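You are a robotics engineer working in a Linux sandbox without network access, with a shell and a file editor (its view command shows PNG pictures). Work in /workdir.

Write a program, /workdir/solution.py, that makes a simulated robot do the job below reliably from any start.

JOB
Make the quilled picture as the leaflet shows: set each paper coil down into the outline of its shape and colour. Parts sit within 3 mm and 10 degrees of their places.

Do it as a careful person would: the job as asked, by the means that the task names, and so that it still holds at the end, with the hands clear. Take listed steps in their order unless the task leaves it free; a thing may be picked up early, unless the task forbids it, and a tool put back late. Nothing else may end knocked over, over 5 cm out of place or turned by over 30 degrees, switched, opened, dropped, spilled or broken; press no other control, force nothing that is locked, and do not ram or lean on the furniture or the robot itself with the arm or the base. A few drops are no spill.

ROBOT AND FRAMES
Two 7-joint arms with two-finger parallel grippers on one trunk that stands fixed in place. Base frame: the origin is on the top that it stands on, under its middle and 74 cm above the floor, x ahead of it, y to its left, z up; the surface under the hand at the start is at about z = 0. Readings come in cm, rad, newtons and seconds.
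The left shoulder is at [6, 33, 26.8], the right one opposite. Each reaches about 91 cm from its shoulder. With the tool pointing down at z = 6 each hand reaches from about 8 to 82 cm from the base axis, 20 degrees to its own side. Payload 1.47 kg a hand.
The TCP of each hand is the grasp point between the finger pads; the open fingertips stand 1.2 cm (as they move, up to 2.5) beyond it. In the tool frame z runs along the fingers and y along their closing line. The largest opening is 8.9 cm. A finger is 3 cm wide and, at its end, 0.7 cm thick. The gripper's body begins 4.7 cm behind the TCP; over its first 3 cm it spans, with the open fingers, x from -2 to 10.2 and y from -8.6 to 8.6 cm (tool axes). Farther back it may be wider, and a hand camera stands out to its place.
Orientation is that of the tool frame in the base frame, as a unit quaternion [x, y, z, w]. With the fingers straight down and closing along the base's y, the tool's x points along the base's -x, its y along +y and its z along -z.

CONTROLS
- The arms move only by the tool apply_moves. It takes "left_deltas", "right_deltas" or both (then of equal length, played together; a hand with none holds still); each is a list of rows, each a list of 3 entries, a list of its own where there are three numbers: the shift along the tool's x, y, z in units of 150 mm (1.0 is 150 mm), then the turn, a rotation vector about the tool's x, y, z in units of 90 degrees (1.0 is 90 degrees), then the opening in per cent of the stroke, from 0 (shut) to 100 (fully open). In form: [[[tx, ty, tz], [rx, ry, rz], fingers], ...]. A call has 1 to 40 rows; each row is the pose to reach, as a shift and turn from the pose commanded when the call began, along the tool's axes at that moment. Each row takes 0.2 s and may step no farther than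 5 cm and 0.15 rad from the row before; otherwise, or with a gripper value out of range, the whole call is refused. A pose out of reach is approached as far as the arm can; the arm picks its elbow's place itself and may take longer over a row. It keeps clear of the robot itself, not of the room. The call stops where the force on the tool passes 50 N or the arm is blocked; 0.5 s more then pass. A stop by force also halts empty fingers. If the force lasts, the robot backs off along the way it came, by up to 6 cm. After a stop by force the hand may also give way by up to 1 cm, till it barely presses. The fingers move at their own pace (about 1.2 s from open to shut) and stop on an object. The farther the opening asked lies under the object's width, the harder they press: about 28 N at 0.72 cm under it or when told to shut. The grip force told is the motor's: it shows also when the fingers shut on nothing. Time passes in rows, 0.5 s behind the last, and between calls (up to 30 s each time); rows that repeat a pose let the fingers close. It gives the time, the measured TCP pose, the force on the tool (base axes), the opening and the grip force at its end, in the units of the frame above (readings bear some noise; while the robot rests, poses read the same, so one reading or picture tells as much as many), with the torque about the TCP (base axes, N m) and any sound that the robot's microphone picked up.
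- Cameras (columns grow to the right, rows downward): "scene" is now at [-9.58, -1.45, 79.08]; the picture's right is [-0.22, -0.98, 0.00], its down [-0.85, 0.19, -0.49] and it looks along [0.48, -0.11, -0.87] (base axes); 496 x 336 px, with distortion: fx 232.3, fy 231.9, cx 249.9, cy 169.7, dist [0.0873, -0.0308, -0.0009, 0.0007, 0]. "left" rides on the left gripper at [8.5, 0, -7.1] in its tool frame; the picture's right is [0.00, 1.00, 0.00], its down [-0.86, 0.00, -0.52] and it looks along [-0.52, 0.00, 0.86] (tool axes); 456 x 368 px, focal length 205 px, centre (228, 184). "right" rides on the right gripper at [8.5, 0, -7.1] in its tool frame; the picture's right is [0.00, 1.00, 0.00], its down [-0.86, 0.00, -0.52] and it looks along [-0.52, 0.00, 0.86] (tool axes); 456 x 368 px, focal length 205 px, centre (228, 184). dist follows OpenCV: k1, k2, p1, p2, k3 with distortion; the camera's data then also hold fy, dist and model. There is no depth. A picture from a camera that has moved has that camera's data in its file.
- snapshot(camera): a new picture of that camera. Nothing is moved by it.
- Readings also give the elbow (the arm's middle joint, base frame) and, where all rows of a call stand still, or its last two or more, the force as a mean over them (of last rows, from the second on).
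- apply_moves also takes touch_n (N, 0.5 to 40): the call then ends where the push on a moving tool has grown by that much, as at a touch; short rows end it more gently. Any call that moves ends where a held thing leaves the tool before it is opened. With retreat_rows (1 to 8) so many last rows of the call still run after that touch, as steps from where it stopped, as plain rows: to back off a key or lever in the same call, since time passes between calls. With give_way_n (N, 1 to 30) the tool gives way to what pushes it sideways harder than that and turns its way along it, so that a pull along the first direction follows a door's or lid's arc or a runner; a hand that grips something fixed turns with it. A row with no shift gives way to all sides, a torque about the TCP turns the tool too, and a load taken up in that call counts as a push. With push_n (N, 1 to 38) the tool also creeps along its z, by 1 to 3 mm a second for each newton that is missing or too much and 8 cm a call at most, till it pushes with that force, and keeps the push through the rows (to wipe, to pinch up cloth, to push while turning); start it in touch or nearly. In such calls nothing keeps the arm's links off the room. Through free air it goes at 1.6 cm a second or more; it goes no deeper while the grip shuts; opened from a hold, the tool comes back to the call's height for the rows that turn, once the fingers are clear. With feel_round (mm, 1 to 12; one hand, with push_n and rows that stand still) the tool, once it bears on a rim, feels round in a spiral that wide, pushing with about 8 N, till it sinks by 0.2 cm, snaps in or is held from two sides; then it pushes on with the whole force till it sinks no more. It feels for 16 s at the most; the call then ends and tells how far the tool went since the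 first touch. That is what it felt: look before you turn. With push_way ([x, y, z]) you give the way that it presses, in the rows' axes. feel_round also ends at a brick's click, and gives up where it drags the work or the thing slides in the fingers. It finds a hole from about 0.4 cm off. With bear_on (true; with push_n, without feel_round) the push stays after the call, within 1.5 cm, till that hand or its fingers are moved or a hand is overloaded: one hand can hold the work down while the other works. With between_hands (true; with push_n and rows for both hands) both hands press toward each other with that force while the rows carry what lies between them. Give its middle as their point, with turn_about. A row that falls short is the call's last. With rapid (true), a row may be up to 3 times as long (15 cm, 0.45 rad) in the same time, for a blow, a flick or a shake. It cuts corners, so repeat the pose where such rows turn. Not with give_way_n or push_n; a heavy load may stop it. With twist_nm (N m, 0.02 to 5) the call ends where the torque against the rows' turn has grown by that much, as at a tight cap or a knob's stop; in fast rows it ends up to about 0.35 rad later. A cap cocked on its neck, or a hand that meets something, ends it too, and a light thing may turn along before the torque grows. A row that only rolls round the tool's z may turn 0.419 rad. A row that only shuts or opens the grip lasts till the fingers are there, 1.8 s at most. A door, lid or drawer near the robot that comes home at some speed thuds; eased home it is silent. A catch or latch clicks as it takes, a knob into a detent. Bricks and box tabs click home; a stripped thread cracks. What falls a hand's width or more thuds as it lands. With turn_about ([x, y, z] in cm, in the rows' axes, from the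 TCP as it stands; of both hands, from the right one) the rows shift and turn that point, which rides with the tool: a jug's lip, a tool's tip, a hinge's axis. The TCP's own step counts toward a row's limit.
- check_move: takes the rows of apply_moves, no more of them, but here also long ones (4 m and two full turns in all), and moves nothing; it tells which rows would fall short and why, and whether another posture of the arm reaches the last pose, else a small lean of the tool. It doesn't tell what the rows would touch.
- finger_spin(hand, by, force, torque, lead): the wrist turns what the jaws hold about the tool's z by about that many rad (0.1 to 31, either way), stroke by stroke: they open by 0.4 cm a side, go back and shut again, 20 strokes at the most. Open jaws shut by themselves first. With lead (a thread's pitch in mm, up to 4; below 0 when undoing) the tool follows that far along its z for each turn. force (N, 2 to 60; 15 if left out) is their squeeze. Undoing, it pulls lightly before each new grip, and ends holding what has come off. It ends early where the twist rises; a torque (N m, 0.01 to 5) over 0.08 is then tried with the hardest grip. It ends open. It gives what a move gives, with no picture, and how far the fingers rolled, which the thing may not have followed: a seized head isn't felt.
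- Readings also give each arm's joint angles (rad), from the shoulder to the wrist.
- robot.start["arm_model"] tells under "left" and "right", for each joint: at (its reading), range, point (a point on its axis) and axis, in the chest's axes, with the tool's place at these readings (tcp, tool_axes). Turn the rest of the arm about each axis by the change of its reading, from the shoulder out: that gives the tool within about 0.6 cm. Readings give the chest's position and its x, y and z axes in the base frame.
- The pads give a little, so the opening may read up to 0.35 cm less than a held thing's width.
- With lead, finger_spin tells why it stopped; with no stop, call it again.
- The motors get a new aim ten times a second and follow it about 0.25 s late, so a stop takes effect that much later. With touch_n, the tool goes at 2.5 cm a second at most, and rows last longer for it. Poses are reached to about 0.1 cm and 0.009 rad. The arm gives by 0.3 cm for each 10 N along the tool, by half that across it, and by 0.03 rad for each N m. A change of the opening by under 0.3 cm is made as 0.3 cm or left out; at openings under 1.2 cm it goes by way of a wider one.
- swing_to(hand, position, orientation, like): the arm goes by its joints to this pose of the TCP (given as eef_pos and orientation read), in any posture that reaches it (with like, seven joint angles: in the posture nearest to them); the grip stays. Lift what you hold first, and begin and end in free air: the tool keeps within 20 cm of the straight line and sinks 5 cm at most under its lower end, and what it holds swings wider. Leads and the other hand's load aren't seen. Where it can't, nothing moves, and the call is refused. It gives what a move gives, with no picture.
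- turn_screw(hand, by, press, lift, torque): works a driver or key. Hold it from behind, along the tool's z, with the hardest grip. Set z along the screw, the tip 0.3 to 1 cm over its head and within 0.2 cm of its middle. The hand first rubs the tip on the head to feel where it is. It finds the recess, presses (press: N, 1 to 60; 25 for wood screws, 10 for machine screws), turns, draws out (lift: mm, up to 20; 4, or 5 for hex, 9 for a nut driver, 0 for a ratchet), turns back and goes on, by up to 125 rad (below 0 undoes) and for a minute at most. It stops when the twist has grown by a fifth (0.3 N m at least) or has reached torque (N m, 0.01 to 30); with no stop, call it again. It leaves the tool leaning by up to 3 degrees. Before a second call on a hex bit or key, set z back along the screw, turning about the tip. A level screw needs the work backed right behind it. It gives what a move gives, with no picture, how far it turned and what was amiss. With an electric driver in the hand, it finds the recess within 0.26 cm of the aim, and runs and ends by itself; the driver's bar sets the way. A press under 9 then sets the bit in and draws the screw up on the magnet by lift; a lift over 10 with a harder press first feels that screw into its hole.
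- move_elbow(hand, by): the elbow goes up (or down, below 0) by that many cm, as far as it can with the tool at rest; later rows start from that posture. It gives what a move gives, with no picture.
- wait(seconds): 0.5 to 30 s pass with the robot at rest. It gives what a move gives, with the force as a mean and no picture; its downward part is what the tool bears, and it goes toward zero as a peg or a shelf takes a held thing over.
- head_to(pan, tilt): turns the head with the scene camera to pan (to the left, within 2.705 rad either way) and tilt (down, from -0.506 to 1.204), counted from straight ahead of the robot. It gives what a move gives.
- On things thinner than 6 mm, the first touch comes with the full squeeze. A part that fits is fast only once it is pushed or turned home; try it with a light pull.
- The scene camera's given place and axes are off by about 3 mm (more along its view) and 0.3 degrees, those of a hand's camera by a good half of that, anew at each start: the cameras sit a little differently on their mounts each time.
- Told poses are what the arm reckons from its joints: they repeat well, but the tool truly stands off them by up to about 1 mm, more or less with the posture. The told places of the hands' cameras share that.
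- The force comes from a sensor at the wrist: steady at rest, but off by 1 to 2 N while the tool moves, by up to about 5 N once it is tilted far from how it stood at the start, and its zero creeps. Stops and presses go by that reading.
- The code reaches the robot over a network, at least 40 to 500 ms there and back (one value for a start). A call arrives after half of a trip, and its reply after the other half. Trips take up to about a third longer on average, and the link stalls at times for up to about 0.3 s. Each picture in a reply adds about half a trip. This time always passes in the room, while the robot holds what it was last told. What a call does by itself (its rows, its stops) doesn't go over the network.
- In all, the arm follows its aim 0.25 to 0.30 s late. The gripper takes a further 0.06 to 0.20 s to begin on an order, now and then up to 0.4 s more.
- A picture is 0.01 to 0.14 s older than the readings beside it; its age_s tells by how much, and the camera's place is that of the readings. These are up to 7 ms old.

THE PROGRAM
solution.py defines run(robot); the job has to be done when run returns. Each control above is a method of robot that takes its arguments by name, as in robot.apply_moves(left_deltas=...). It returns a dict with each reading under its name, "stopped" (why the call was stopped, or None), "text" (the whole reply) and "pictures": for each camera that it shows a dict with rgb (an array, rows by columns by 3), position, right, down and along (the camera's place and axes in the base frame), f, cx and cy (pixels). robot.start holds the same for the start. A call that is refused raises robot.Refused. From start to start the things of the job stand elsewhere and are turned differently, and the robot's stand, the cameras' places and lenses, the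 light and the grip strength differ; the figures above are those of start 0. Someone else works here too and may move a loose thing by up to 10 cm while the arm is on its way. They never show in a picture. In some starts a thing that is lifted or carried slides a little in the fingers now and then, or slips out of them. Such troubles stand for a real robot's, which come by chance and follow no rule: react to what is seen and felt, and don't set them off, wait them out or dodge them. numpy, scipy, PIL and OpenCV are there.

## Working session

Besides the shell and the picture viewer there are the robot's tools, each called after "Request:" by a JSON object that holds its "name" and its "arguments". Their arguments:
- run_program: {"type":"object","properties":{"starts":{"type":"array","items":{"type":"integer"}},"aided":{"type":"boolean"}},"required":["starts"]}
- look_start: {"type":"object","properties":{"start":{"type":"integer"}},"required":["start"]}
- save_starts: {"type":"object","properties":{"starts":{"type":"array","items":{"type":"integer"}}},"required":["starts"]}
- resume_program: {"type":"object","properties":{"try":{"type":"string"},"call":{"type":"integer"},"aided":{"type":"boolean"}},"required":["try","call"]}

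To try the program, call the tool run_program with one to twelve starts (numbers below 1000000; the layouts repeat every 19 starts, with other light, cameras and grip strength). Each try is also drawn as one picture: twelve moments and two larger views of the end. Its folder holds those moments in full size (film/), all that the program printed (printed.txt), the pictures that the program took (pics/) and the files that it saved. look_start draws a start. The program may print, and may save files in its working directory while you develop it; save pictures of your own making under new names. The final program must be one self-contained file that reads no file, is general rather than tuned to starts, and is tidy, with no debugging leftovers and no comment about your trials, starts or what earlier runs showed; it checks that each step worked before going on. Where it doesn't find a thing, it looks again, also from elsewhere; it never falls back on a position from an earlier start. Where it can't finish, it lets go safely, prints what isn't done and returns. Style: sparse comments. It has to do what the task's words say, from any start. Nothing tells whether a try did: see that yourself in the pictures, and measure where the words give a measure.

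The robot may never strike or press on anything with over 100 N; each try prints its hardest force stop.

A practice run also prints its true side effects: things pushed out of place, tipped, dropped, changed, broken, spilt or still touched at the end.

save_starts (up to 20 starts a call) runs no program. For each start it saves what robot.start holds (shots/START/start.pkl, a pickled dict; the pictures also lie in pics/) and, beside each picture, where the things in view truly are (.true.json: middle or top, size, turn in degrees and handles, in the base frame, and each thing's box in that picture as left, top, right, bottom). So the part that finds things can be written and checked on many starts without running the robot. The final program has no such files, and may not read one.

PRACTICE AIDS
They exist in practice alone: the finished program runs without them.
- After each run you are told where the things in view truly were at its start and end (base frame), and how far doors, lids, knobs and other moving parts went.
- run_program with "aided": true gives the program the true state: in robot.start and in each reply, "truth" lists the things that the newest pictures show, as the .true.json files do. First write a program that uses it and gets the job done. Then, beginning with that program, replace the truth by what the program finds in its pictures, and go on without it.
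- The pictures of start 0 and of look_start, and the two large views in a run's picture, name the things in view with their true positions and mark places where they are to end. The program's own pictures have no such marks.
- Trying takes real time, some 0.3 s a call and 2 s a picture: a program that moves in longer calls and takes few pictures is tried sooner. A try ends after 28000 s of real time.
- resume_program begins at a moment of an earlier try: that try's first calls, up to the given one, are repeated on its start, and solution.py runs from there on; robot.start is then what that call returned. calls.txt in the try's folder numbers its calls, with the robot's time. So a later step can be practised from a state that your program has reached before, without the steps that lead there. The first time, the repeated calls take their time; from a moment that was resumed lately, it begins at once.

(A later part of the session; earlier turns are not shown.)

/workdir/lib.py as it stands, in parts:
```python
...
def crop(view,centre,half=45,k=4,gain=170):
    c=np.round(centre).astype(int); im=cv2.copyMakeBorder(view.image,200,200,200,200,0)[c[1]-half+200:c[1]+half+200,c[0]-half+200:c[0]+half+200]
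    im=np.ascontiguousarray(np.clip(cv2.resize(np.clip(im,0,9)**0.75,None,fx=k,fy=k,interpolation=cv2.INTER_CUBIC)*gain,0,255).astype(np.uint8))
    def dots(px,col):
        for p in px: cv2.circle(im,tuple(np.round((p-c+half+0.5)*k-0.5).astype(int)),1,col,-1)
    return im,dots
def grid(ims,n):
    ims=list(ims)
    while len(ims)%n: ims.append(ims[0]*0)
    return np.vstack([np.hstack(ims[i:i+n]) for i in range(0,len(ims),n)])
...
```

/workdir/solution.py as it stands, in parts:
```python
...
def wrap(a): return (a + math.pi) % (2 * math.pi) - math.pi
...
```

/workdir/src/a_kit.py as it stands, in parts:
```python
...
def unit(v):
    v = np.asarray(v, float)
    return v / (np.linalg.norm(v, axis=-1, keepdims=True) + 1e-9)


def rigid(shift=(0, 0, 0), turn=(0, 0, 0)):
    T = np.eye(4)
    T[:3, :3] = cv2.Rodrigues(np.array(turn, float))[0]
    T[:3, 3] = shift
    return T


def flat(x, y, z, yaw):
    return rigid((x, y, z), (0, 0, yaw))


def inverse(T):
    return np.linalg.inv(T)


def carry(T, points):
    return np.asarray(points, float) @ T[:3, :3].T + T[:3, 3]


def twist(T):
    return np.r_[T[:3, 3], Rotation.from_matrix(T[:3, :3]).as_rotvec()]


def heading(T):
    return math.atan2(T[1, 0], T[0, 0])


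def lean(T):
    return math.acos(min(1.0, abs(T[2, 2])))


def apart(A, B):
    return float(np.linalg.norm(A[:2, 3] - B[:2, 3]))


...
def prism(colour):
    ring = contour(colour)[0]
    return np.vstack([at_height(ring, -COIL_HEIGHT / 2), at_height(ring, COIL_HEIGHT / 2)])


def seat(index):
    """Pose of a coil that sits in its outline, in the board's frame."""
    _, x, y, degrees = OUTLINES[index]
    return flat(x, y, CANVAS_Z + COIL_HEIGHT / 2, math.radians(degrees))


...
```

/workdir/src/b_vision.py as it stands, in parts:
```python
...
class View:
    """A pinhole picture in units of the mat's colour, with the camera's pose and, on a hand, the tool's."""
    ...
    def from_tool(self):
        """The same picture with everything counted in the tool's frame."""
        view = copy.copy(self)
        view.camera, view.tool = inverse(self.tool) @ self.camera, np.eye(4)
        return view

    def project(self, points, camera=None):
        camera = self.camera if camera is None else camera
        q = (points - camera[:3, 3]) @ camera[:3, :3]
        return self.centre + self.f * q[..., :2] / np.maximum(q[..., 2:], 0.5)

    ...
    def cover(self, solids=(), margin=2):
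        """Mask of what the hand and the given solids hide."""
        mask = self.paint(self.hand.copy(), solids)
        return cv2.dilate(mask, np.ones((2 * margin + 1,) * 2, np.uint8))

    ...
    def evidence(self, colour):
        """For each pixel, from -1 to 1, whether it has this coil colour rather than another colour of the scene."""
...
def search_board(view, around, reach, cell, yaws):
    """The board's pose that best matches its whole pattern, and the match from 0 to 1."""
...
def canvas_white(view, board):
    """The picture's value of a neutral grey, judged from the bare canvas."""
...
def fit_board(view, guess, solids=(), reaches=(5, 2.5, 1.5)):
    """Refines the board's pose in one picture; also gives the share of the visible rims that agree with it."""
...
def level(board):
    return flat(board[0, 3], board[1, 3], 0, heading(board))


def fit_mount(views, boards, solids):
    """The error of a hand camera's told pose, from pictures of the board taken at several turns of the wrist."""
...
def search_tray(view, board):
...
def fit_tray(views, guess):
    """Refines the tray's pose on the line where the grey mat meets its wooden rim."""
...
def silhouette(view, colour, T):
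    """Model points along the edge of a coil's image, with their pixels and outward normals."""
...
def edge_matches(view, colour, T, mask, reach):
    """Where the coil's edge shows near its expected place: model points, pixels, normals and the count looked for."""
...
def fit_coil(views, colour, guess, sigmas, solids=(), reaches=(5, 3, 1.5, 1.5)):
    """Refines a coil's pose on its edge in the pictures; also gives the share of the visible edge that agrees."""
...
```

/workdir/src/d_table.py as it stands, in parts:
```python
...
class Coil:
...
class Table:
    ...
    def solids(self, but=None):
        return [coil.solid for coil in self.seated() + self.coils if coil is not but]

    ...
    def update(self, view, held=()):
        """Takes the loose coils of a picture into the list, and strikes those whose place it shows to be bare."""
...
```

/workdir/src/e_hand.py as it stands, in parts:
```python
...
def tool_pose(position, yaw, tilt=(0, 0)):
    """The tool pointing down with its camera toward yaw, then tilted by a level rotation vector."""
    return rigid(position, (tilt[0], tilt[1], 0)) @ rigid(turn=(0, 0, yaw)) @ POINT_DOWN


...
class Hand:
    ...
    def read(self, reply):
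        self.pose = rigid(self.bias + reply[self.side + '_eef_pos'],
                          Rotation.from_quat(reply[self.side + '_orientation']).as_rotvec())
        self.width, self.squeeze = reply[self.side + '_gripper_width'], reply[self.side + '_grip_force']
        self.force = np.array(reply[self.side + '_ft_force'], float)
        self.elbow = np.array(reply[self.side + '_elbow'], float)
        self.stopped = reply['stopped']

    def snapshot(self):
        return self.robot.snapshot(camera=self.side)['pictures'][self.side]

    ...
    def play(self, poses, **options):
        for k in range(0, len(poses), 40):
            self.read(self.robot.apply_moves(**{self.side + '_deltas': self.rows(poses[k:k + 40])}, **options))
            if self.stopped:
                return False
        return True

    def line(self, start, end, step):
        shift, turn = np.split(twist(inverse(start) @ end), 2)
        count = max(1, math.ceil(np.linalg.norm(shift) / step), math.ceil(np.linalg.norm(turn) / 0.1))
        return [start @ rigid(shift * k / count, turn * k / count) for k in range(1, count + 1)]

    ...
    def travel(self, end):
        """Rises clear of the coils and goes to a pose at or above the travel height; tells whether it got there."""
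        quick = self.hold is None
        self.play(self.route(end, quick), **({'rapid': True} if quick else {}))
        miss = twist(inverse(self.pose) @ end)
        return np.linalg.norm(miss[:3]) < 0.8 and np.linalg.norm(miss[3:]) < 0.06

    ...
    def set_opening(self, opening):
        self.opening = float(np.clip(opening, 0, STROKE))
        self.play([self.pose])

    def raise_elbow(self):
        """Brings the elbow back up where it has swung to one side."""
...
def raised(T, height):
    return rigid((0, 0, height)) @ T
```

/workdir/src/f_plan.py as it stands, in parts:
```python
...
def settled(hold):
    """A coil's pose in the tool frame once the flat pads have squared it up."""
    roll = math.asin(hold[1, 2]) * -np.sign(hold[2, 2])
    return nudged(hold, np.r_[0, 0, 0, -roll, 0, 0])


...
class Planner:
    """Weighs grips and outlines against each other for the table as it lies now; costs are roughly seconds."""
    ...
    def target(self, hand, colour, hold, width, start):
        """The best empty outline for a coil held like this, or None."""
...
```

```bash
cd /workdir; cat > src/g_job.py <<'E'
# ---------------------------------------------------------------- the job

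class Job:
    def __init__(self, robot):
        self.robot = robot
        self.table = Table(None, None)
        self.hands = [Hand(robot, side, self.table) for side in ('left', 'right')]

    def other(self, hand):
        return self.hands[hand is self.hands[0]]

    # ------------------------------------------------------------ finding things

    def find_board(self):
        picture = self.robot.start['pictures']['scene']
        view = View(picture, np.median(picture['rgb']))
        board, score = search_board(view, (33, 0), 28, 0.35, np.radians(np.arange(0, 360, 5)))
        board, score = search_board(view, board[:2, 3], 1.5, 0.2, heading(board) + np.radians(np.arange(-4, 4.1)))
        self.table.board = board
        self.table.tray = search_tray(View(picture, canvas_white(view, board)), board)

    def over_tray(self, hand, x, y, z, yaw):
        """A tool pose given in the tray's frame, mirrored for the right hand and kept clear of the shoulder."""
        position = carry(self.table.tray, (x, hand.sign * y, z))
        away = position[:2] - hand.shoulder[:2]
        position[:2] += unit(away) * max(0.0, 23.5 - np.linalg.norm(away))
        bearing = hand.bearing(position)
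        turn = np.clip(wrap(hand.sign * math.radians(yaw) - bearing), -2.4, 2.4)
        return tool_pose(position, bearing + turn)

    def park(self, hand, clear_of=None):
        across = 34.0 if clear_of is None else 26 + hand.sign * carry(inverse(self.table.tray), clear_of)[1]
        pose = self.over_tray(hand, 0, max(34.0, across), 20, 90)
        if hand.sign * (pose[1, 3] - hand.pose[1, 3]) > 1 or hand.pose[2, 3] < 18:
            hand.travel(pose)
            hand.raise_elbow()

    def calibrate(self, hand):
        """Learns the hand camera's colours and true place from pictures of the board all round."""
        centre = self.table.board[:3, 3] + (0, 0, 9.5)
        turns = np.radians([-135, -45, 45, 135]) * (-1 if hand.turn(hand.pose) > 0 else 1)
        views, boards, whites = [], [], []
        for turn in turns:
            hand.travel(tool_pose(centre, hand.bearing(centre) + turn))
            picture = hand.snapshot()
            view = View(picture, np.median(picture['rgb']), opening=hand.width)
            board, score = search_board(view, centre, 2.5, 0.15, heading(self.table.board) + np.radians(np.arange(-3, 3.1)))
            whites.append(canvas_white(view, board))
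            view = View(picture, whites[-1], opening=hand.width)
            board, agree = fit_board(view, board)
            views.append((picture, view))
            boards.append(board)
        hand.white = np.median(whites, 0)
        hand.correction, self.table.board = fit_mount([view for _, view in views], boards, ())
        return [View(picture, hand.white, hand.correction, hand.width) for picture, _ in views]

    def look(self, hand):
        view = hand.look()
        self.table.update(view)
        return view

    def prepare(self):
        self.find_board()
        for hand in self.hands:
            hand.opening = 3.0
            hand.raise_elbow()
        self.park(self.hands[0])
        views = []
        for hand in self.hands[::-1]:
            self.park(self.other(hand))
            views += self.calibrate(hand)
            for place in ((0, 22, 16, 90), (0, 34, 20, 90)):
                hand.travel(self.over_tray(hand, *place))
                views.append(hand.look())
        self.table.tray = fit_tray(views, self.table.tray)
        for view in views:
            self.table.update(view)

    # ------------------------------------------------------------ picking

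    def pick(self, colours):
        table = self.table
        grasp, _ = Planner(table).grasp([coil for coil in table.coils if coil.colour in colours], self.hands)
        hand, coil = grasp.hand, grasp.coil
        self.park(self.other(hand), coil.pose[:3, 3])
        hand.opening = grasp.opening
        hand.travel(backed_off(grasp.tool))
        self.look(hand)
        grasp, _ = Planner(table).grasp([coil], [hand])
        hand.opening = grasp.opening
        above = grasp.tool @ rigid((0, 0, -1.6))
        hand.play(hand.line(hand.pose, above, 1.5) + hand.line(above, grasp.tool, 0.5) + [grasp.tool], touch_n=5)
        hand.set_opening(grasp.width - 0.4)
        hand.hold = Coil(coil.colour, settled(inverse(hand.pose) @ coil.pose))
        hand.hold.pose[1, 3] = grasp.hold[1, 3]
        table.coils.remove(coil)
        return hand


def backed_off(tool):
    return tool @ rigid((0, 0, (TRAVEL_Z - tool[2, 3]) / tool[2, 2]))


E
cat > build.py <<'E'
import sys,glob
s=''.join(open(f).read().rstrip('\n')+'\n\n\n' for f in sorted(glob.glob('/workdir/src/[a-z]_*.py'))).rstrip('\n')+'\n'
for f in sys.argv[1:]: s+='\n\n'+open(f).read()
open('/workdir/solution.py','w').write(s); compile(s,'solution.py','exec'); print(len(s.splitlines()),'lines')
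E
cat > devlog.py <<'E'
import pickle
np.set_printoptions(precision=2,suppress=True,linewidth=200)
class Logged:
    def __init__(s,robot): s._r=robot; s.start=robot.start; s.Refused=robot.Refused; s.log=[('start',{},robot.start)]; s.t=0
    def __getattr__(s,n):
        def f(**kw):
            r=getattr(s._r,n)(**kw); s.log.append((n,kw,r)); s.t=r.get('time',s.t)
            if r.get('stopped') and 'touch' not in str(r['stopped']): print('   STOP',len(s.log)-1,n,r['stopped'])
            return r
        return f
    def save(s): pickle.dump(s.log,open('log.pkl','wb'))
E
cat > exp1.py <<'E'
def run(robot):
    robot=Logged(robot)
    try:
        job=Job(robot); job.prepare(); T=job.table
        print('t',robot.t,'board',T.board[:2,3],math.degrees(heading(T.board)),'tray',T.tray[:2,3],math.degrees(heading(T.tray)))
        for h in job.hands: print(h.side,twist(h.correction)*10,h.white,h.bias,h.elbow)
        for c in T.coils: print(c.colour,c.pose[:3,3],round(math.degrees(heading(c.pose))),round(math.degrees(lean(c.pose))),round(c.distance),round(c.score,2))
        for colour,offs in (('orange',[(0,0,0),(.07,0,0),(.14,0,0),(.21,0,0),(-.07,0,0),(-.14,0,0),(-.21,0,0),(0,.07,0),(0,.14,0),(0,.21,0),(0,-.07,0),(0,-.14,0),(0,-.21,0),(0,0,2),(0,0,4),(0,0,-2),(0,0,-4),(0,0,0)]),
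                            ('brown',[(0,0,0),(.07,0,0),(.14,0,0),(.21,0,0),(-.07,0,0),(-.14,0,0),(-.21,0,0),(0,.07,0),(0,.14,0),(0,-.07,0),(0,-.14,0),(0,0,0)])):
            h=job.pick((colour,)); print('picked',robot.t,h.width,h.squeeze,twist(h.hold.pose),h.elbow)
            tg=Planner(T).target(h,colour,h.hold.pose,h.width,h.pose)
            h.travel(raised(T.board@tg.rest@inverse(h.hold.pose),3.0))
            def measure():
                v=h.look(); H,q=fit_coil([v.from_tool()],colour,h.hold.pose,(.3,.05,.01,1e-4,1e-4,.1))
                b,qb=fit_board(v,T.board,T.solids()+[carry(v.tool@H,prism(colour))])
                return v,H,q,b,qb
            v,H,q,b,qb=measure(); print('hover',twist(inverse(h.hold.pose)@H)*10,q,twist(inverse(T.board)@b)*10,qb)
            for dx,dy,da in offs:
                goal=lambda: level(b)@tg.rest@flat(dx,dy,0,math.radians(da))@inverse(H)
                h.play(h.line(h.pose,raised(goal(),1.0),1.0)+[raised(goal(),1.0)])
                v,H,q,b,qb=measure(); e=twist(inverse(b@tg.rest)@v.tool@H)
                g=goal()
                h.play([raised(g,1.0),raised(g,.85)]+h.line(raised(g,.85),raised(g,-.15),.12),touch_n=4)
                st=h.stopped; f=h.force.copy(); v,H2,q,b2,qb=measure(); e2=twist(inverse(b2@tg.rest)@v.tool@H2)
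                msg=f'{colour} off {dx,dy,da} before {e[:3]*10} {math.degrees(e[5]):.1f} after {e2[:3]*10} {math.degrees(e2[5]):.1f} z {(h.pose[2,3]-g[2,3])*10:.1f} f {f} q {q:.2f} {qb:.2f} {bool(st)}'
                if h.pose[2,3]-g[2,3]>.3:
                    h.play(h.line(h.pose,raised(h.pose,-.35),.1)+[raised(h.pose,-.35)]*2)
                    f=h.force.copy(); v,H2,q,b2,qb=measure(); e2=twist(inverse(b2@tg.rest)@v.tool@H2)
                    msg+=f'\n      push -> {e2[:3]*10} {math.degrees(e2[5]):.1f} f {f} hold {twist(inverse(H)@H2)*10}'
                print(msg)
            h.set_opening(h.width+RELEASE); h.hold=None; T.filled.add(tg.outline)
            h.travel(raised(h.pose,TRAVEL_Z+.3-h.pose[2,3])); h.look()
    finally: robot.save()
E
python3 build.py devlog.py exp1.py
```

```text
1181 lines
```

Request:
{"name": "run_program", "arguments": {"starts": [3], "aided": true}}

```text
start 3: the program crashed; ended at 160 s after 123 calls; force stops 0; side effects: none; picture: runs/007_start3/film.png
truly, at the start (base frame, cm): framed quilling board middle [34.5, 6.0, 1.6], turned -90.0 degrees; brown round coil middle [37.9, 39.9, 1.3], turned -93.0 degrees; orange petal coil middle [31.1, -27.9, 1.3], turned 114.0 degrees; yellow petal coil middle [42.0, 24.8, 1.3], turned 141.0 degrees; orange petal coil middle [44.7, 32.7, 1.3], turned 107.0 degrees; yellow petal coil middle [31.1, 25.5, 1.3], turned -95.0 degrees; orange petal coil middle [37.9, -20.7, 1.3], turned 90.0 degrees; yellow petal coil middle [37.9, -27.9, 1.3], turned -81.0 degrees; orange petal coil middle [47.2, -11.4, 1.3], turned 38.0 degrees; yellow petal coil middle [32.7, -13.7, 1.3], turned -79.0 degrees; green leaf coil middle [35.9, 26.8, 1.3], turned 98.0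 degrees; green leaf coil middle [24.3, 32.7, 1.3], turned -71.0 degrees; purple oval coil middle [44.7, -20.7, 1.3], turned 68.0 degrees; blue wing coil middle [22.0, -17.0, 1.3], turned -23.0 degrees; blue wing coil middle [37.9, -13.5, 1.3], turned 109.0 degrees; pink wing coil middle [37.9, 32.7, 1.3], turned -104.0 degrees
truly, at the end (base frame, cm): framed quilling board middle [34.5, 6.0, 1.6], turned -90.0 degrees; brown round coil middle [37.9, 39.9, 1.3], turned -93.0 degrees; orange petal coil middle [31.1, -27.9, 1.3], turned 114.0 degrees; yellow petal coil middle [42.0, 24.8, 1.3], turned 141.0 degrees; orange petal coil middle [39.9, 12.3, 3.3], turned 22.0 degrees; yellow petal coil middle [31.1, 25.5, 1.3], turned -95.0 degrees; orange petal coil middle [37.9, -20.7, 1.3], turned 90.0 degrees; yellow petal coil middle [37.9, -27.9, 1.3], turned -81.0 degrees; orange petal coil middle [47.2, -11.4, 1.3], turned 38.0 degrees; yellow petal coil middle [32.7, -13.7, 1.3], turned -79.0 degrees; green leaf coil middle [35.9, 26.8, 1.3], turned 98.0 degrees; green leaf coil middle [24.3, 32.7, 1.3], turned -71.0 degrees; purple oval coil middle [44.7, -20.7, 1.3], turned 68.0 degrees; blue wing coil middle [22.0, -17.0, 1.3], turned -23.0 degrees; blue wing coil middle [37.9, -13.5, 1.3], turned 109.0 degrees; pink wing coil middle [37.9, 32.7, 1.3], turned -104.0 degrees
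oves stopped in row 7 (left hand): the force on the tool changed by as much as was asked; the commanded pose now lies on the row's line, as far along as the tool got
orange off (0, -0.21, 0) before [ 2.5  -2.54  9.17] 1.2 after [-0.33 -1.29  4.72] 0.2 z 4.8 f [0.  1.1 1. ] q 0.65 0.81 True
      push -> [-0.7  -0.64  3.31] -0.9 f [-0.5  4.1  3.9] hold [-1.69 -0.13 -0.02 -0.   -0.   -0.23]
   STOP 103 apply_moves stopped in row 10 (left hand): the force on the tool changed by as much as was asked; the commanded pose now lies on the row's line, as far along as the tool got
orange off (0, 0, 2) before [ 1.7  -0.2   8.12] 4.7 after [-1.69  0.1   3.01] -0.5 z 3.0 f [-0.3  0.2  0.8] q 0.70 0.84 True
   STOP 107 apply_moves stopped in row 11 (left hand): the force on the tool changed by as much as was asked; the commanded pose now lies on the row's line, as far along as the tool got
orange off (0, 0, 4) before [-6.07 -0.37  9.96] -1.6 after [-0.15 -0.24  1.35] 5.2 z 1.1 f [-0.2 -0.1  0.7] q 0.61 0.86 True
   STOP 111 apply_moves stopped in row 11 (left hand): the force on the tool changed by as much as was asked; the commanded pose now lies on the row's line, as far along as the tool got
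orange off (0, 0, -2) before [ 0.3  -0.38  9.82] -0.8 after [ 2.  -0.8  1.3] -2.5 z 1.4 f [-0.4 -0.1  1.2] q 0.40 0.86 True
   STOP 115 apply_moves stopped in row 11 (left hand): the force on the tool changed by as much as was asked; the commanded pose now lies on the row's line, as far along as the tool got
orange off (0, 0, -4) before [0.17 0.01 9.96] -4.7 after [-0.2   0.23  1.46] -3.6 z 1.3 f [-0.3 -0.3  0.5] q 0.61 0.80 True
   STOP 119 apply_moves stopped in row 11 (left hand): the force on the tool changed by as much as was asked; the commanded pose now lies on the row's line, as far along as the tool got
orange off (0, 0, 0) before [ 2.66 -0.07  9.73] 1.0 after [-2.73 -0.17  1.37] -0.5 z 1.4 f [-0.4  0.   1.1] q 0.61 0.81 True
Traceback (most recent call last):
  File "solution.py", line 1158, in run
    h=job.pick((colour,)); print('picked',robot.t,h.width,h.squeeze,twist(h.hold.pose),h.elbow)
  File "solution.py", line 1116, in pick
    hand, coil = grasp.hand, grasp.coil
                 ^^^^^^^^^^
AttributeError: 'NoneType' object has no attribute 'hand'
```

```bash
cd /workdir; grep -v STOP runs/007_start3/printed.txt | head -70; ls runs/007_start3 runs/007_start3/pics | head -30; head -40 runs/007_start3/calls.txt | cut -c1-200
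```

```text
t 45.2 board [34.62  5.94] -90.12022580706946 tray [34.46  5.51] 0.007147619811156623
left [ 0.37 -0.07 -4.25 -0.01  0.01  0.01] [189.96 189.98 195.22] [ 0.02 -0.01  0.01] [-2.62 18.81 51.5 ]
right [ 0.89  0.93 -1.22 -0.02 -0.01 -0.  ] [192.8  200.84 203.06] [-0.03  0.08  0.02] [  0.1  -40.08  55.1 ]
orange [ 48.32 -10.93   1.3 ] 36 0 32 0.96
orange [44.41 33.7   1.3 ] 107 0 25 0.97
yellow [41.21 25.45  1.3 ] 141 0 26 0.87
yellow [31.07 24.4   1.3 ] -95 0 25 0.85
green [35.93 26.8   1.3 ] 98 0 24 0.96
blue [ 37.85 -13.1    1.3 ] 106 0 27 0.97
orange [ 37.88 -19.51   1.3 ] 90 0 24 0.86
yellow [ 33.01 -14.77   1.3 ] -78 0 28 0.89
red [24.32 25.47  1.3 ] 0 0 26 0.98
orange [ 30.63 -26.74   1.3 ] 113 0 23 0.87
yellow [ 38.1  -28.82   1.3 ] -81 0 23 0.92
purple [ 44.71 -20.52   1.3 ] 67 0 25 0.95
blue [ 22.51 -17.29   1.3 ] -24 0 35 0.92
pink [ 30.87 -20.08   1.3 ] 110 0 23 0.89
red [ 15.73 -18.56   0.8 ] 0 0 30 0.92
green [24.32 32.66  1.3 ] 109 0 32 0.99
pink [37.79 32.28  1.3 ] -105 0 31 0.98
red [31.15 32.69  1.3 ] 0 0 23 0.97
picked 57.7 2.0 17.9 [-0.05  0.    2.44 -3.14 -0.01  0.  ] [14.09 39.7  54.62]
hover [ 0.18 -0.07 -0.01 -0.   -0.   -0.03] 0.7192982456140351 [-0.09 -0.36 -0.65 -0.01 -0.    0.01] 0.7364864864864865
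orange off (0, 0, 0) before [3.26 0.7  9.9 ] -0.3 after [-2.36 -0.07  1.85] 0.7 z 1.7 f [-0.1 -0.1  0.2] q 0.56 0.83 True
orange off (0.07, 0, 0) before [-3.32 -0.09 10.67] -0.8 after [ 2.93 -0.35  1.23] 0.8 z 1.1 f [-0.1 -0.3  0.3] q 0.43 0.80 True
orange off (0.14, 0, 0) before [ 2.69  0.97 10.21] 3.1 after [ 3.19 -0.56  0.92] -0.9 z 1.0 f [ 0.1 -0.2  0.6] q 0.60 0.79 True
orange off (0.21, 0, 0) before [ 0.28  0.15 10.19] -4.5 after [ 5.42 -0.91  4.85] 1.0 z 4.8 f [-0.3 -0.4  0.3] q 0.57 0.86 True
      push -> [ 3.82 -0.35  1.69] 2.0 f [-3.2 -0.7  1.7] hold [ 2.64 -0.27  0.    0.    0.    0.36]
orange off (-0.07, 0, 0) before [3.   0.12 9.84] 2.7 after [-2.38 -0.07  2.01] 0.1 z 2.0 f [-0.2  0.   0.1] q 0.77 0.80 True
orange off (-0.14, 0, 0) before [-6.   -0.03  9.92] -2.7 after [-0.43  0.19  1.34] 3.0 z 1.5 f [-0.4 -0.2  0.9] q 0.67 0.88 True
orange off (-0.21, 0, 0) before [-0.54  1.36 10.04] 5.0 after [-1.37 -0.12  3.2 ] -1.5 z 3.2 f [-0.5  0.6 -0.1] q 0.72 0.81 True
      push -> [-2.77 -0.01  1.27] -1.4 f [-0.7  2.8  3.7] hold [-1.41 -0.32 -0.01 -0.   -0.   -0.28]
orange off (0, 0.07, 0) before [-2.25  0.19  8.61] -1.8 after [-0.44 -0.06  1.39] -0.2 z 1.4 f [-0.3 -0.1  1.2] q 0.68 0.81 True
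orange off (0, 0.14, 0) before [2.77 0.65 9.84] -1.4 after [-0.03  2.02  5.7 ] 0.8 z 5.7 f [ 0.7 -0.4  0.9] q 0.48 0.81 True
      push -> [-1.14  0.55  3.47] 1.0 f [ 1.1 -2.5  2.4] hold [-1.57  0.53 -0.02  0.   -0.    0.21]
orange off (0, 0.21, 0) before [-2.25  3.29  8.57] 0.9 after [-0.33  0.25  1.3 ] -0.5 z 1.2 f [-0.4 -0.9  1.6] q 0.68 0.81 True
orange off (0, -0.07, 0) before [ 2.95 -0.09 10.29] 1.3 after [-0.99 -0.68  4.2 ] 0.2 z 4.4 f [-0.4  0.2  0.2] q 0.74 0.80 True
      push -> [-2.6  -0.16  1.31] -0.4 f [-1.4  2.7  3.2] hold [-3.27  0.14 -0.04 -0.   -0.   -0.07]
orange off (0, -0.14, 0) before [-3.51 -1.65  9.31] -1.7 after [ 1.27 -0.71  3.89] 1.5 z 4.0 f [-0.4  0.1  0.4] q 0.75 0.85 True
      push -> [-0.6  -0.5   1.24] 0.7 f [-1.6  1.3  4.2] hold [-0.19  0.29  0.01  0.    0.    0.06]
orange off (0, -0.21, 0) before [ 2.5  -2.54  9.17] 1.2 after [-0.33 -1.29  4.72] 0.2 z 4.8 f [0.  1.1 1. ] q 0.65 0.81 True
      push -> [-0.7  -0.64  3.31] -0.9 f [-0.5  4.1  3.9] hold [-1.69 -0.13 -0.02 -0.   -0.   -0.23]
orange off (0, 0, 2) before [ 1.7  -0.2   8.12] 4.7 after [-1.69  0.1   3.01] -0.5 z 3.0 f [-0.3  0.2  0.8] q 0.70 0.84 True
orange off (0, 0, 4) before [-6.07 -0.37  9.96] -1.6 after [-0.15 -0.24  1.35] 5.2 z 1.1 f [-0.2 -0.1  0.7] q 0.61 0.86 True
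orange off (0, 0, -2) before [ 0.3  -0.38  9.82] -0.8 after [ 2.  -0.8  1.3] -2.5 z 1.4 f [-0.4 -0.1  1.2] q 0.40 0.86 True
orange off (0, 0, -4) before [0.17 0.01 9.96] -4.7 after [-0.2   0.23  1.46] -3.6 z 1.3 f [-0.3 -0.3  0.5] q 0.61 0.80 True
orange off (0, 0, 0) before [ 2.66 -0.07  9.73] 1.0 after [-2.73 -0.17  1.37] -0.5 z 1.4 f [-0.4  0.   1.1] q 0.61 0.81 True
Traceback (most recent call last):
  File "solution.py", line 1158, in run
    h=job.pick((colour,)); print('picked',robot.t,h.width,h.squeeze,twist(h.hold.pose),h.elbow)
  File "solution.py", line 1116, in pick
    hand, coil = grasp.hand, grasp.coil
                 ^^^^^^^^^^
AttributeError: 'NoneType' object has no attribute 'hand'
runs/007_start3:
calls.txt
film
film.png
log.pkl
pics
printed.txt
solution.py

runs/007_start3/pics:
000_left.json
000_left.png
000_right.json
000_right.png
000_scene.json
000_scene.png
005_right.json
005_right.png
008_right.json
008_right.png
010_right.json
010_right.png
013_right.json
013_right.png
015_right.json
015_right.png
017_right.json
017_right.png
022_left.json
022_left.png
1 2.5 s move_elbow
2 7.4 s apply_moves
3 10.3 s apply_moves
4 10.5 s snapshot
5 13.0 s apply_moves
6 13.2 s snapshot
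7 15.7 s apply_moves
8 15.9 s snapshot
9 18.4 s apply_moves
10 18.6 s snapshot
11 20.9 s apply_moves
12 21.1 s snapshot
13 23.2 s apply_moves
14 23.4 s snapshot
15 25.4 s apply_moves
16 26.9 s move_elbow
17 29.6 s apply_moves
18 29.8 s snapshot
19 32.4 s apply_moves
20 32.5 s snapshot
21 35.1 s apply_moves
22 35.3 s snapshot
23 37.8 s apply_moves
24 38.0 s snapshot
25 43.2 s apply_moves
26 43.4 s snapshot
27 45.2 s apply_moves
28 45.4 s snapshot
29 49.8 s apply_moves
30 50.9 s move_elbow
31 52.9 s apply_moves
32 53.1 s snapshot
33 56.2 s apply_moves
34 57.7 s apply_moves
35 61.9 s apply_moves
36 62.1 s snapshot
37 63.5 s apply_moves
38 63.7 s snapshot
39 66.7 s apply_moves
40 66.9 s snapshot
```

```bash
cd /workdir; cat >> lib.py <<'E'
def load(run):
    return pickle.load(open(glob.glob(f'/workdir/runs/{run}*/log.pkl')[0],'rb'))
def shots(L,side=None):
    w={'left':8.87,'right':8.87}
    for i,(n,kw,r) in enumerate(L):
        for s in w: w[s]=r.get(s+'_gripper_width',w[s])
        if n=='snapshot' and kw['camera']!='scene' and side in (None,kw['camera']): yield i,kw['camera'],r['pictures'][kw['camera']],w[kw['camera']]
E
cat > t13.py <<'E'
from lib import *
L=load('007'); c=rigid(np.array([0.37,-0.07,-4.25])/10,np.array([-0.01,0.01,0.01])/10); w=np.array([189.96,189.98,195.22])
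S=list(shots(L,'left')); print([s[0] for s in S])
H0=rigid((-0.05,0,2.44),(-3.1416,0,0)); ims=[]
for i,side,p,wd in S[7:22]:
    v=View(p,w,c,wd); vt=v.from_tool()
    H,q=fit_coil([vt],'orange',H0,(.3,.05,.01,1e-4,1e-4,.1))
    im,dots=crop(vt,vt.project(H0[:3,3]+[-.7,0,0]),half=45,k=4); m=edge_matches(vt,'orange',H,vt.cover(),1.5)
    dots(silhouette(vt,'orange',H)[1],(0,255,255)); dots(m[1],(255,255,255)); ims.append(im); print(i,twist(inverse(H0)@H),q)
save('a',grid(ims,5))
save('b',grid([S[4][2]['rgb'],S[5][2]['rgb']],2))
E
python3 t13.py
```

```text
[18, 20, 22, 24, 26, 28, 32, 36, 38, 40, 42, 44, 46, 48, 50, 52, 54, 56, 58, 60, 62, 64, 66, 68, 70, 72, 74, 76, 78, 80, 82, 84, 86, 88, 90, 92, 94, 96, 98, 100, 102, 104, 106, 108, 110, 112, 114, 116, 118, 120, 123]
36 [ 0.01  -0.007 -0.001 -0.    -0.    -0.007] 0.7192982456140351
38 [ 0.135  0.043 -0.001  0.    -0.     0.011] 0.40350877192982454
40 [ 0.009  0.003 -0.001  0.    -0.     0.01 ] 0.5614035087719298
42 [-0.017 -0.006 -0.001  0.    -0.    -0.023] 0.631578947368421
44 [-0.123 -0.009 -0.     0.    -0.     0.   ] 0.5614035087719298
46 [ 0.215 -0.035  0.    -0.     0.    -0.009] 0.7627118644067796
48 [ 0.296  0.002  0.001 -0.     0.     0.009] 0.5862068965517241
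50 [ 0.014  0.045  0.    -0.    -0.    -0.005] 0.5932203389830508
52 [ 0.393 -0.03   0.001 -0.     0.     0.013] 0.5087719298245614
54 [ 0.246 -0.022  0.001 -0.     0.    -0.006] 0.576271186440678
56 [ 0.357  0.001  0.    -0.     0.     0.018] 0.6140350877192983
58 [ 0.106 -0.01   0.    -0.    -0.    -0.001] 0.7543859649122807
60 [-0.064 -0.007 -0.    -0.     0.    -0.031] 0.631578947368421
62 [ 0.01  -0.001 -0.    -0.    -0.     0.002] 0.6491228070175439
64 [ 0.487 -0.064 -0.001 -0.    -0.     0.033] 0.5833333333333334
```

View /workdir/v/a.png

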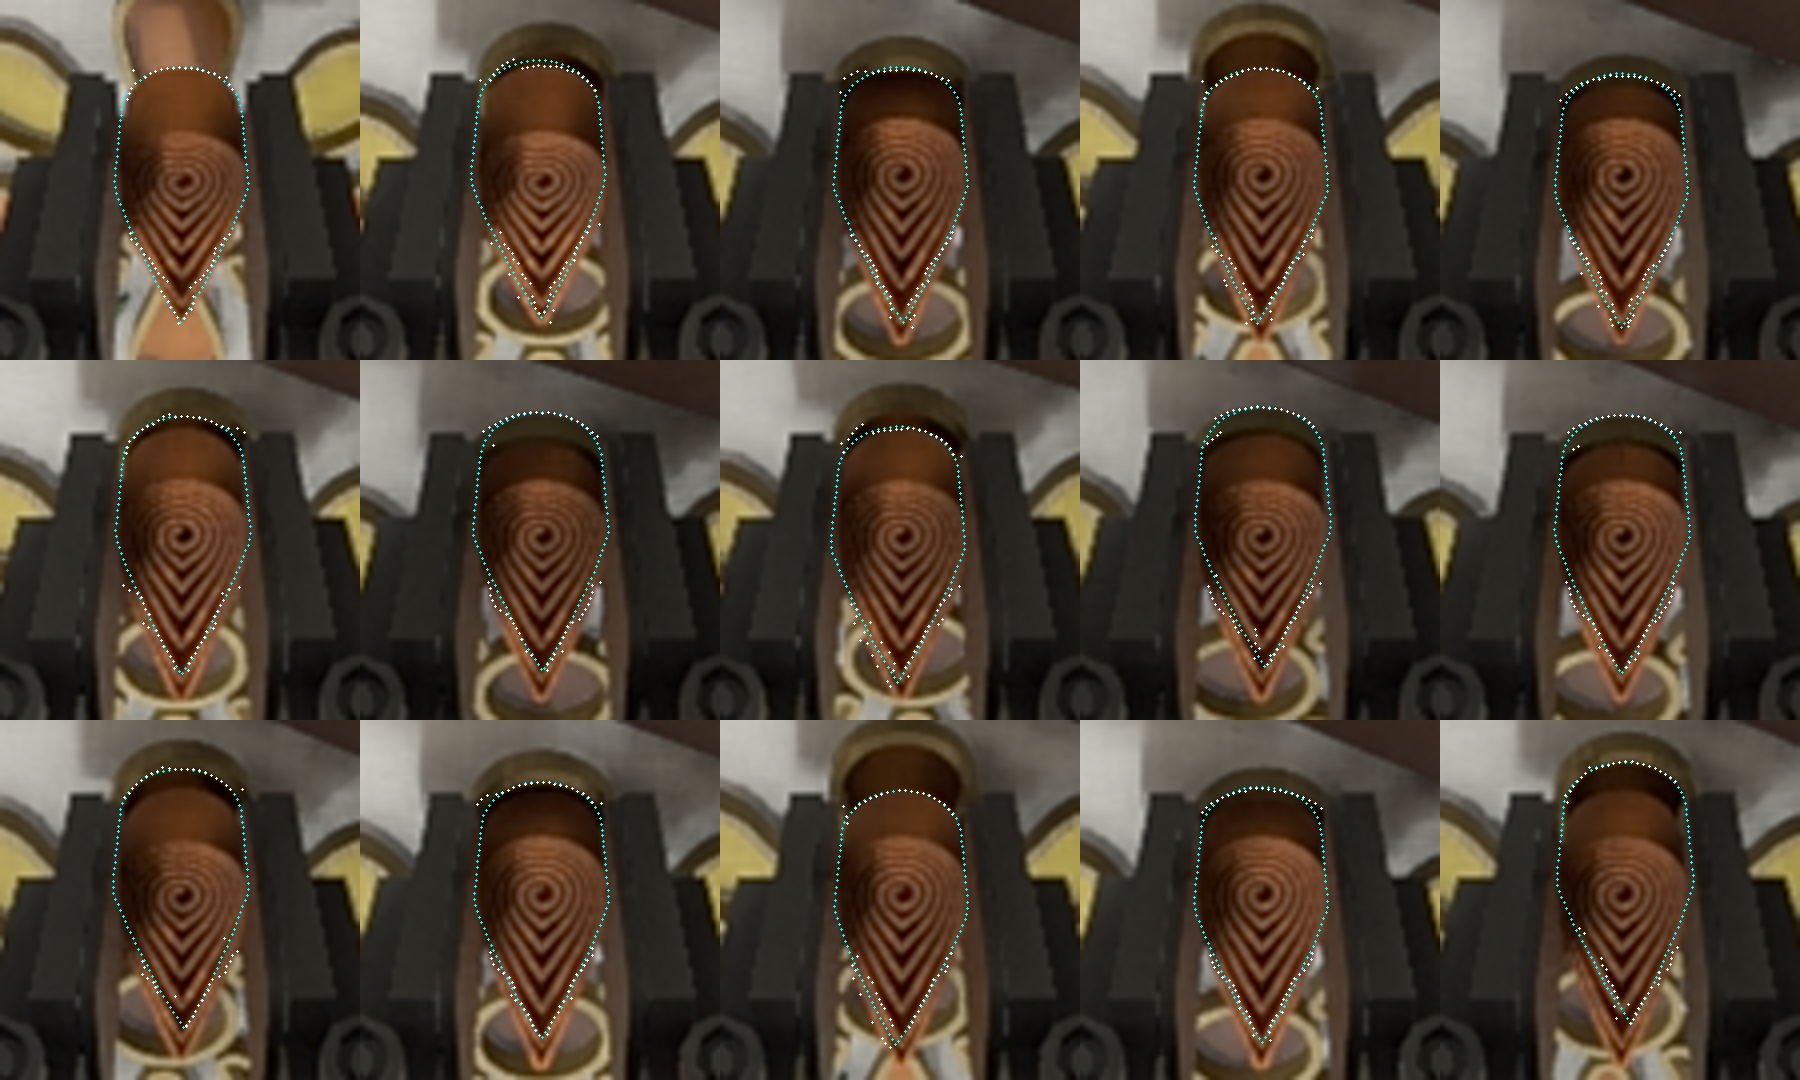

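View /workdir/v/b.png

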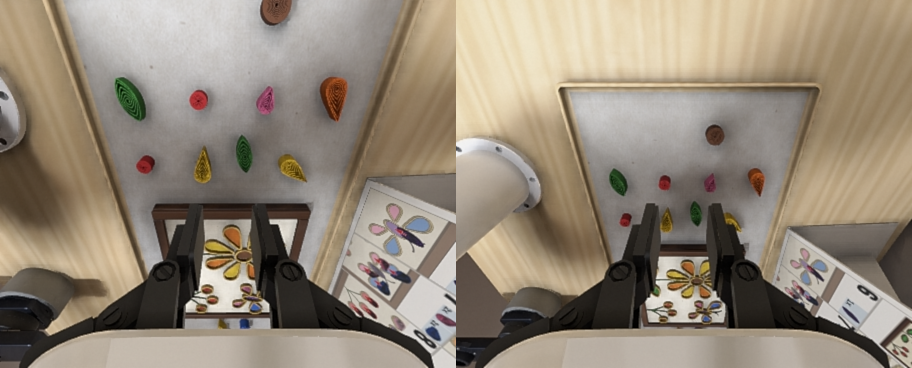

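```bash
cd /workdir; cat > t14.py <<'E'
from lib import *
L=load('007'); c=rigid(np.array([0.37,-0.07,-4.25])/10,np.array([-0.01,0.01,0.01])/10); w=np.array([189.96,189.98,195.22])
S=list(shots(L,'left')); B=flat(34.62,5.94,0,math.radians(-90.12))
H0=rigid((-0.05,0,2.44),(-3.1416,0,0)); ims=[]
for i,side,p,wd in S[7:]:
    v=View(p,w,c,wd); b,q=fit_board(v,B,[carry(v.tool@H0,prism('orange'))])
    k=min(range(19),key=lambda k:apart(b@seat(k),v.tool)); e=twist(inverse(b@seat(k))@v.tool@H0)
    tr=[t for t in L[i][2]['truth'] if t['name'].startswith('orange') and t['centre'][2]>2]
    print(i,e[:3]*10,round(math.degrees(e[5]),1),L[i-1][2]['left_ft_force'],[(t['centre'],t['yaw'],t['tilt']) for t in tr])
v=View(S[-1][2],w,c,S[-1][3]); im,dots=crop(v,v.project((B@seat(k))[:3,3]),half=70,k=6)
dots(silhouette(v,'orange',B@seat(k))[1],(0,255,255)); save('a',im)
v=View(S[5][2],w,c,S[5][3]); px=v.project(np.array([37.9,39.9,2.1])).round().astype(int); x=v.image[px[1]-3:px[1]+4,px[0]-3:px[0]+4].mean((0,1)); print(x,x/x.sum(), v.evidence('brown')[px[1]-3:px[1]+4,px[0]-3:px[0]+4])
E
python3 t14.py
```

```text
36 [-0.798 -0.617 30.434] 0.3 [-0.1, -0.3, -0.2] [([40.2, 12.2, 5.9], 23.0, 1)]
38 [0.157 1.042 9.85 ] 0.2 [0.0, 0.2, 0.0] [([40.2, 12.4, 3.9], 23.0, 0)]
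40 [-2.48   0.006  1.734] 0.1 [-0.1, -0.1, 0.2] [([40.0, 12.3, 3.3], 22.0, 10)]
42 [-3.198 -0.032 10.6  ] 0.5 [-0.3, -0.2, -0.1] [([39.9, 12.2, 4.1], 23.0, 9)]
44 [ 0.719 -0.104  1.099] 1.4 [-0.1, -0.3, 0.3] [([40.3, 12.4, 3.2], 24.0, 9)]
46 [ 1.373  0.549 10.13 ] 1.5 [-0.1, -0.1, -0.2] [([40.3, 12.4, 4.1], 24.0, 9)]
48 [ 0.163 -0.528  0.839] -1.4 [0.1, -0.2, 0.6] [([40.2, 12.3, 3.2], 21.0, 8)]
50 [ 0.438  0.075 10.097] -2.0 [-0.3, -0.2, -0.2] [([40.2, 12.4, 4.1], 20.0, 8)]
52 [ 1.742 -0.434  4.763] 2.5 [-0.3, -0.4, 0.3] [([40.4, 12.4, 3.6], 25.0, 8)]
54 [ 1.328 -0.163  1.598] 2.5 [-3.2, -0.7, 1.7] [([40.4, 12.4, 3.3], 25.0, 9)]
56 [-0.52  -0.011  9.722] 3.1 [-0.3, -0.1, -0.1] [([40.2, 12.3, 4.0], 25.0, 8)]
58 [-3.491  0.033  1.934] 0.2 [-0.2, 0.0, 0.1] [([39.9, 12.2, 3.4], 22.0, 12)]
60 [-5.333  0.162  9.834] 0.3 [-0.2, 0.0, 0.2] [([39.7, 12.2, 4.1], 23.0, 11)]
62 [-0.649  0.248  1.266] 3.0 [-0.4, -0.2, 0.9] [([40.2, 12.3, 3.3], 25.0, 11)]
64 [-1.762  0.827  9.987] 3.0 [-0.3, -0.1, 0.0] [([40.1, 12.3, 4.1], 25.0, 12)]
66 [-2.569 -0.177  3.107] -2.1 [-0.5, 0.6, -0.1] [([40.0, 12.3, 3.5], 20.0, 11)]
68 [-2.615 -0.092  1.201] -1.8 [-0.7, 2.8, 3.7] [([40.0, 12.3, 3.3], 20.0, 12)]
70 [-1.744  0.145  8.526] -1.8 [-0.5, -0.1, -0.1] [([40.1, 12.3, 4.0], 20.0, 12)]
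72 [0.205 0.033 1.278] -0.1 [-0.3, -0.1, 1.2] [([40.3, 12.4, 3.3], 22.0, 12)]
74 [0.557 1.278 9.651] -0.1 [-0.3, -0.4, -0.4] [([40.2, 12.5, 4.1], 22.0, 12)]
76 [-2.288  2.308  5.592] 1.1 [0.7, -0.4, 0.9] [([39.9, 12.4, 3.7], 23.0, 12)]
78 [-1.938  0.726  3.39 ] 1.1 [1.1, -2.5, 2.4] [([40.0, 12.3, 3.5], 23.0, 12)]
80 [-1.795  3.006  8.468] 0.8 [-0.2, -0.5, -0.2] [([39.9, 12.7, 4.0], 23.0, 12)]
82 [0.303 0.671 1.217] -0.0 [-0.4, -0.9, 1.6] [([40.1, 12.5, 3.3], 23.0, 12)]
84 [ 0.374 -0.224 10.155] -0.0 [0.0, -0.1, -0.2] [([40.2, 12.5, 4.2], 23.0, 12)]
86 [-2.683 -0.943  4.098] -1.3 [-0.4, 0.2, 0.2] [([39.9, 12.3, 3.6], 21.0, 12)]
88 [-2.021 -0.34   1.24 ] -1.3 [-1.4, 2.7, 3.2] [([39.9, 12.4, 3.3], 21.0, 12)]
90 [-2.973 -1.478  9.285] -1.6 [-0.2, -0.2, -0.3] [([39.9, 12.2, 4.1], 21.0, 12)]
92 [ 0.814 -1.035  3.829] 0.4 [-0.4, 0.1, 0.4] [([40.3, 12.4, 3.6], 23.0, 12)]
94 [ 0.094 -0.622  1.159] 0.4 [-1.6, 1.3, 4.2] [([40.2, 12.4, 3.3], 23.0, 12)]
96 [ 0.579 -2.73   9.052] -0.1 [-0.2, -0.3, -0.1] [([40.3, 12.2, 4.1], 23.0, 12)]
98 [-1.435 -1.487  4.644] -1.0 [0.0, 1.1, 1.0] [([40.1, 12.3, 3.7], 22.0, 12)]
100 [-0.972 -0.658  3.183] -0.9 [-0.5, 4.1, 3.9] [([40.1, 12.3, 3.5], 22.0, 12)]
102 [-2.927 -0.724  8.   ] 0.6 [-0.3, -0.3, -0.1] [([39.9, 12.2, 4.0], 23.0, 12)]
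104 [-4.108  0.225  2.874] -1.8 [-0.3, 0.2, 0.8] [([39.7, 12.2, 3.5], 21.0, 12)]
106 [-5.421 -0.296  9.906] -0.2 [-0.2, -0.4, -0.1] [([39.7, 12.1, 4.2], 22.0, 12)]
108 [ 0.921 -0.305  1.261] 5.2 [-0.2, -0.1, 0.7] [([40.3, 12.3, 3.3], 28.0, 12)]
110 [ 0.882 -0.381  9.755] -0.6 [-0.2, -0.3, 0.0] [([40.2, 12.4, 4.2], 22.0, 12)]
112 [ 0.662 -0.267  1.185] -1.6 [-0.4, -0.1, 1.2] [([40.2, 12.4, 3.3], 21.0, 12)]
114 [ 0.884 -0.09   9.876] -3.8 [-0.2, -0.4, 0.0] [([40.2, 12.4, 4.1], 19.0, 12)]
116 [0.454 0.348 1.39 ] -3.2 [-0.3, -0.3, 0.5] [([40.2, 12.4, 3.3], 19.0, 12)]
118 [0.017 0.048 9.615] 0.7 [-0.1, -0.3, 0.0] [([40.2, 12.4, 4.1], 23.0, 12)]
120 [-2.449 -0.123  1.255] -0.2 [-0.4, 0.0, 1.1] [([39.9, 12.3, 3.3], 22.0, 12)]
123 [-2.161  0.202 27.803] 0.0 [-0.3, -0.2, 0.0] [([39.9, 12.3, 3.3], 22.0, 12)]
[0.371 0.242 0.177] [0.47  0.306 0.224] [[0.168 0.167 0.177 0.174 0.168 0.165 0.187]
 [0.173 0.17  0.179 0.184 0.171 0.177 0.185]
 [0.189 0.181 0.174 0.178 0.175 0.179 0.167]
 [0.193 0.19  0.173 0.177 0.189 0.187 0.179]
 [0.178 0.188 0.186 0.196 0.194 0.183 0.19 ]
 [0.172 0.181 0.19  0.19  0.195 0.199 0.21 ]
 [0.174 0.176 0.188 0.191 0.196 0.192 0.207]]
```

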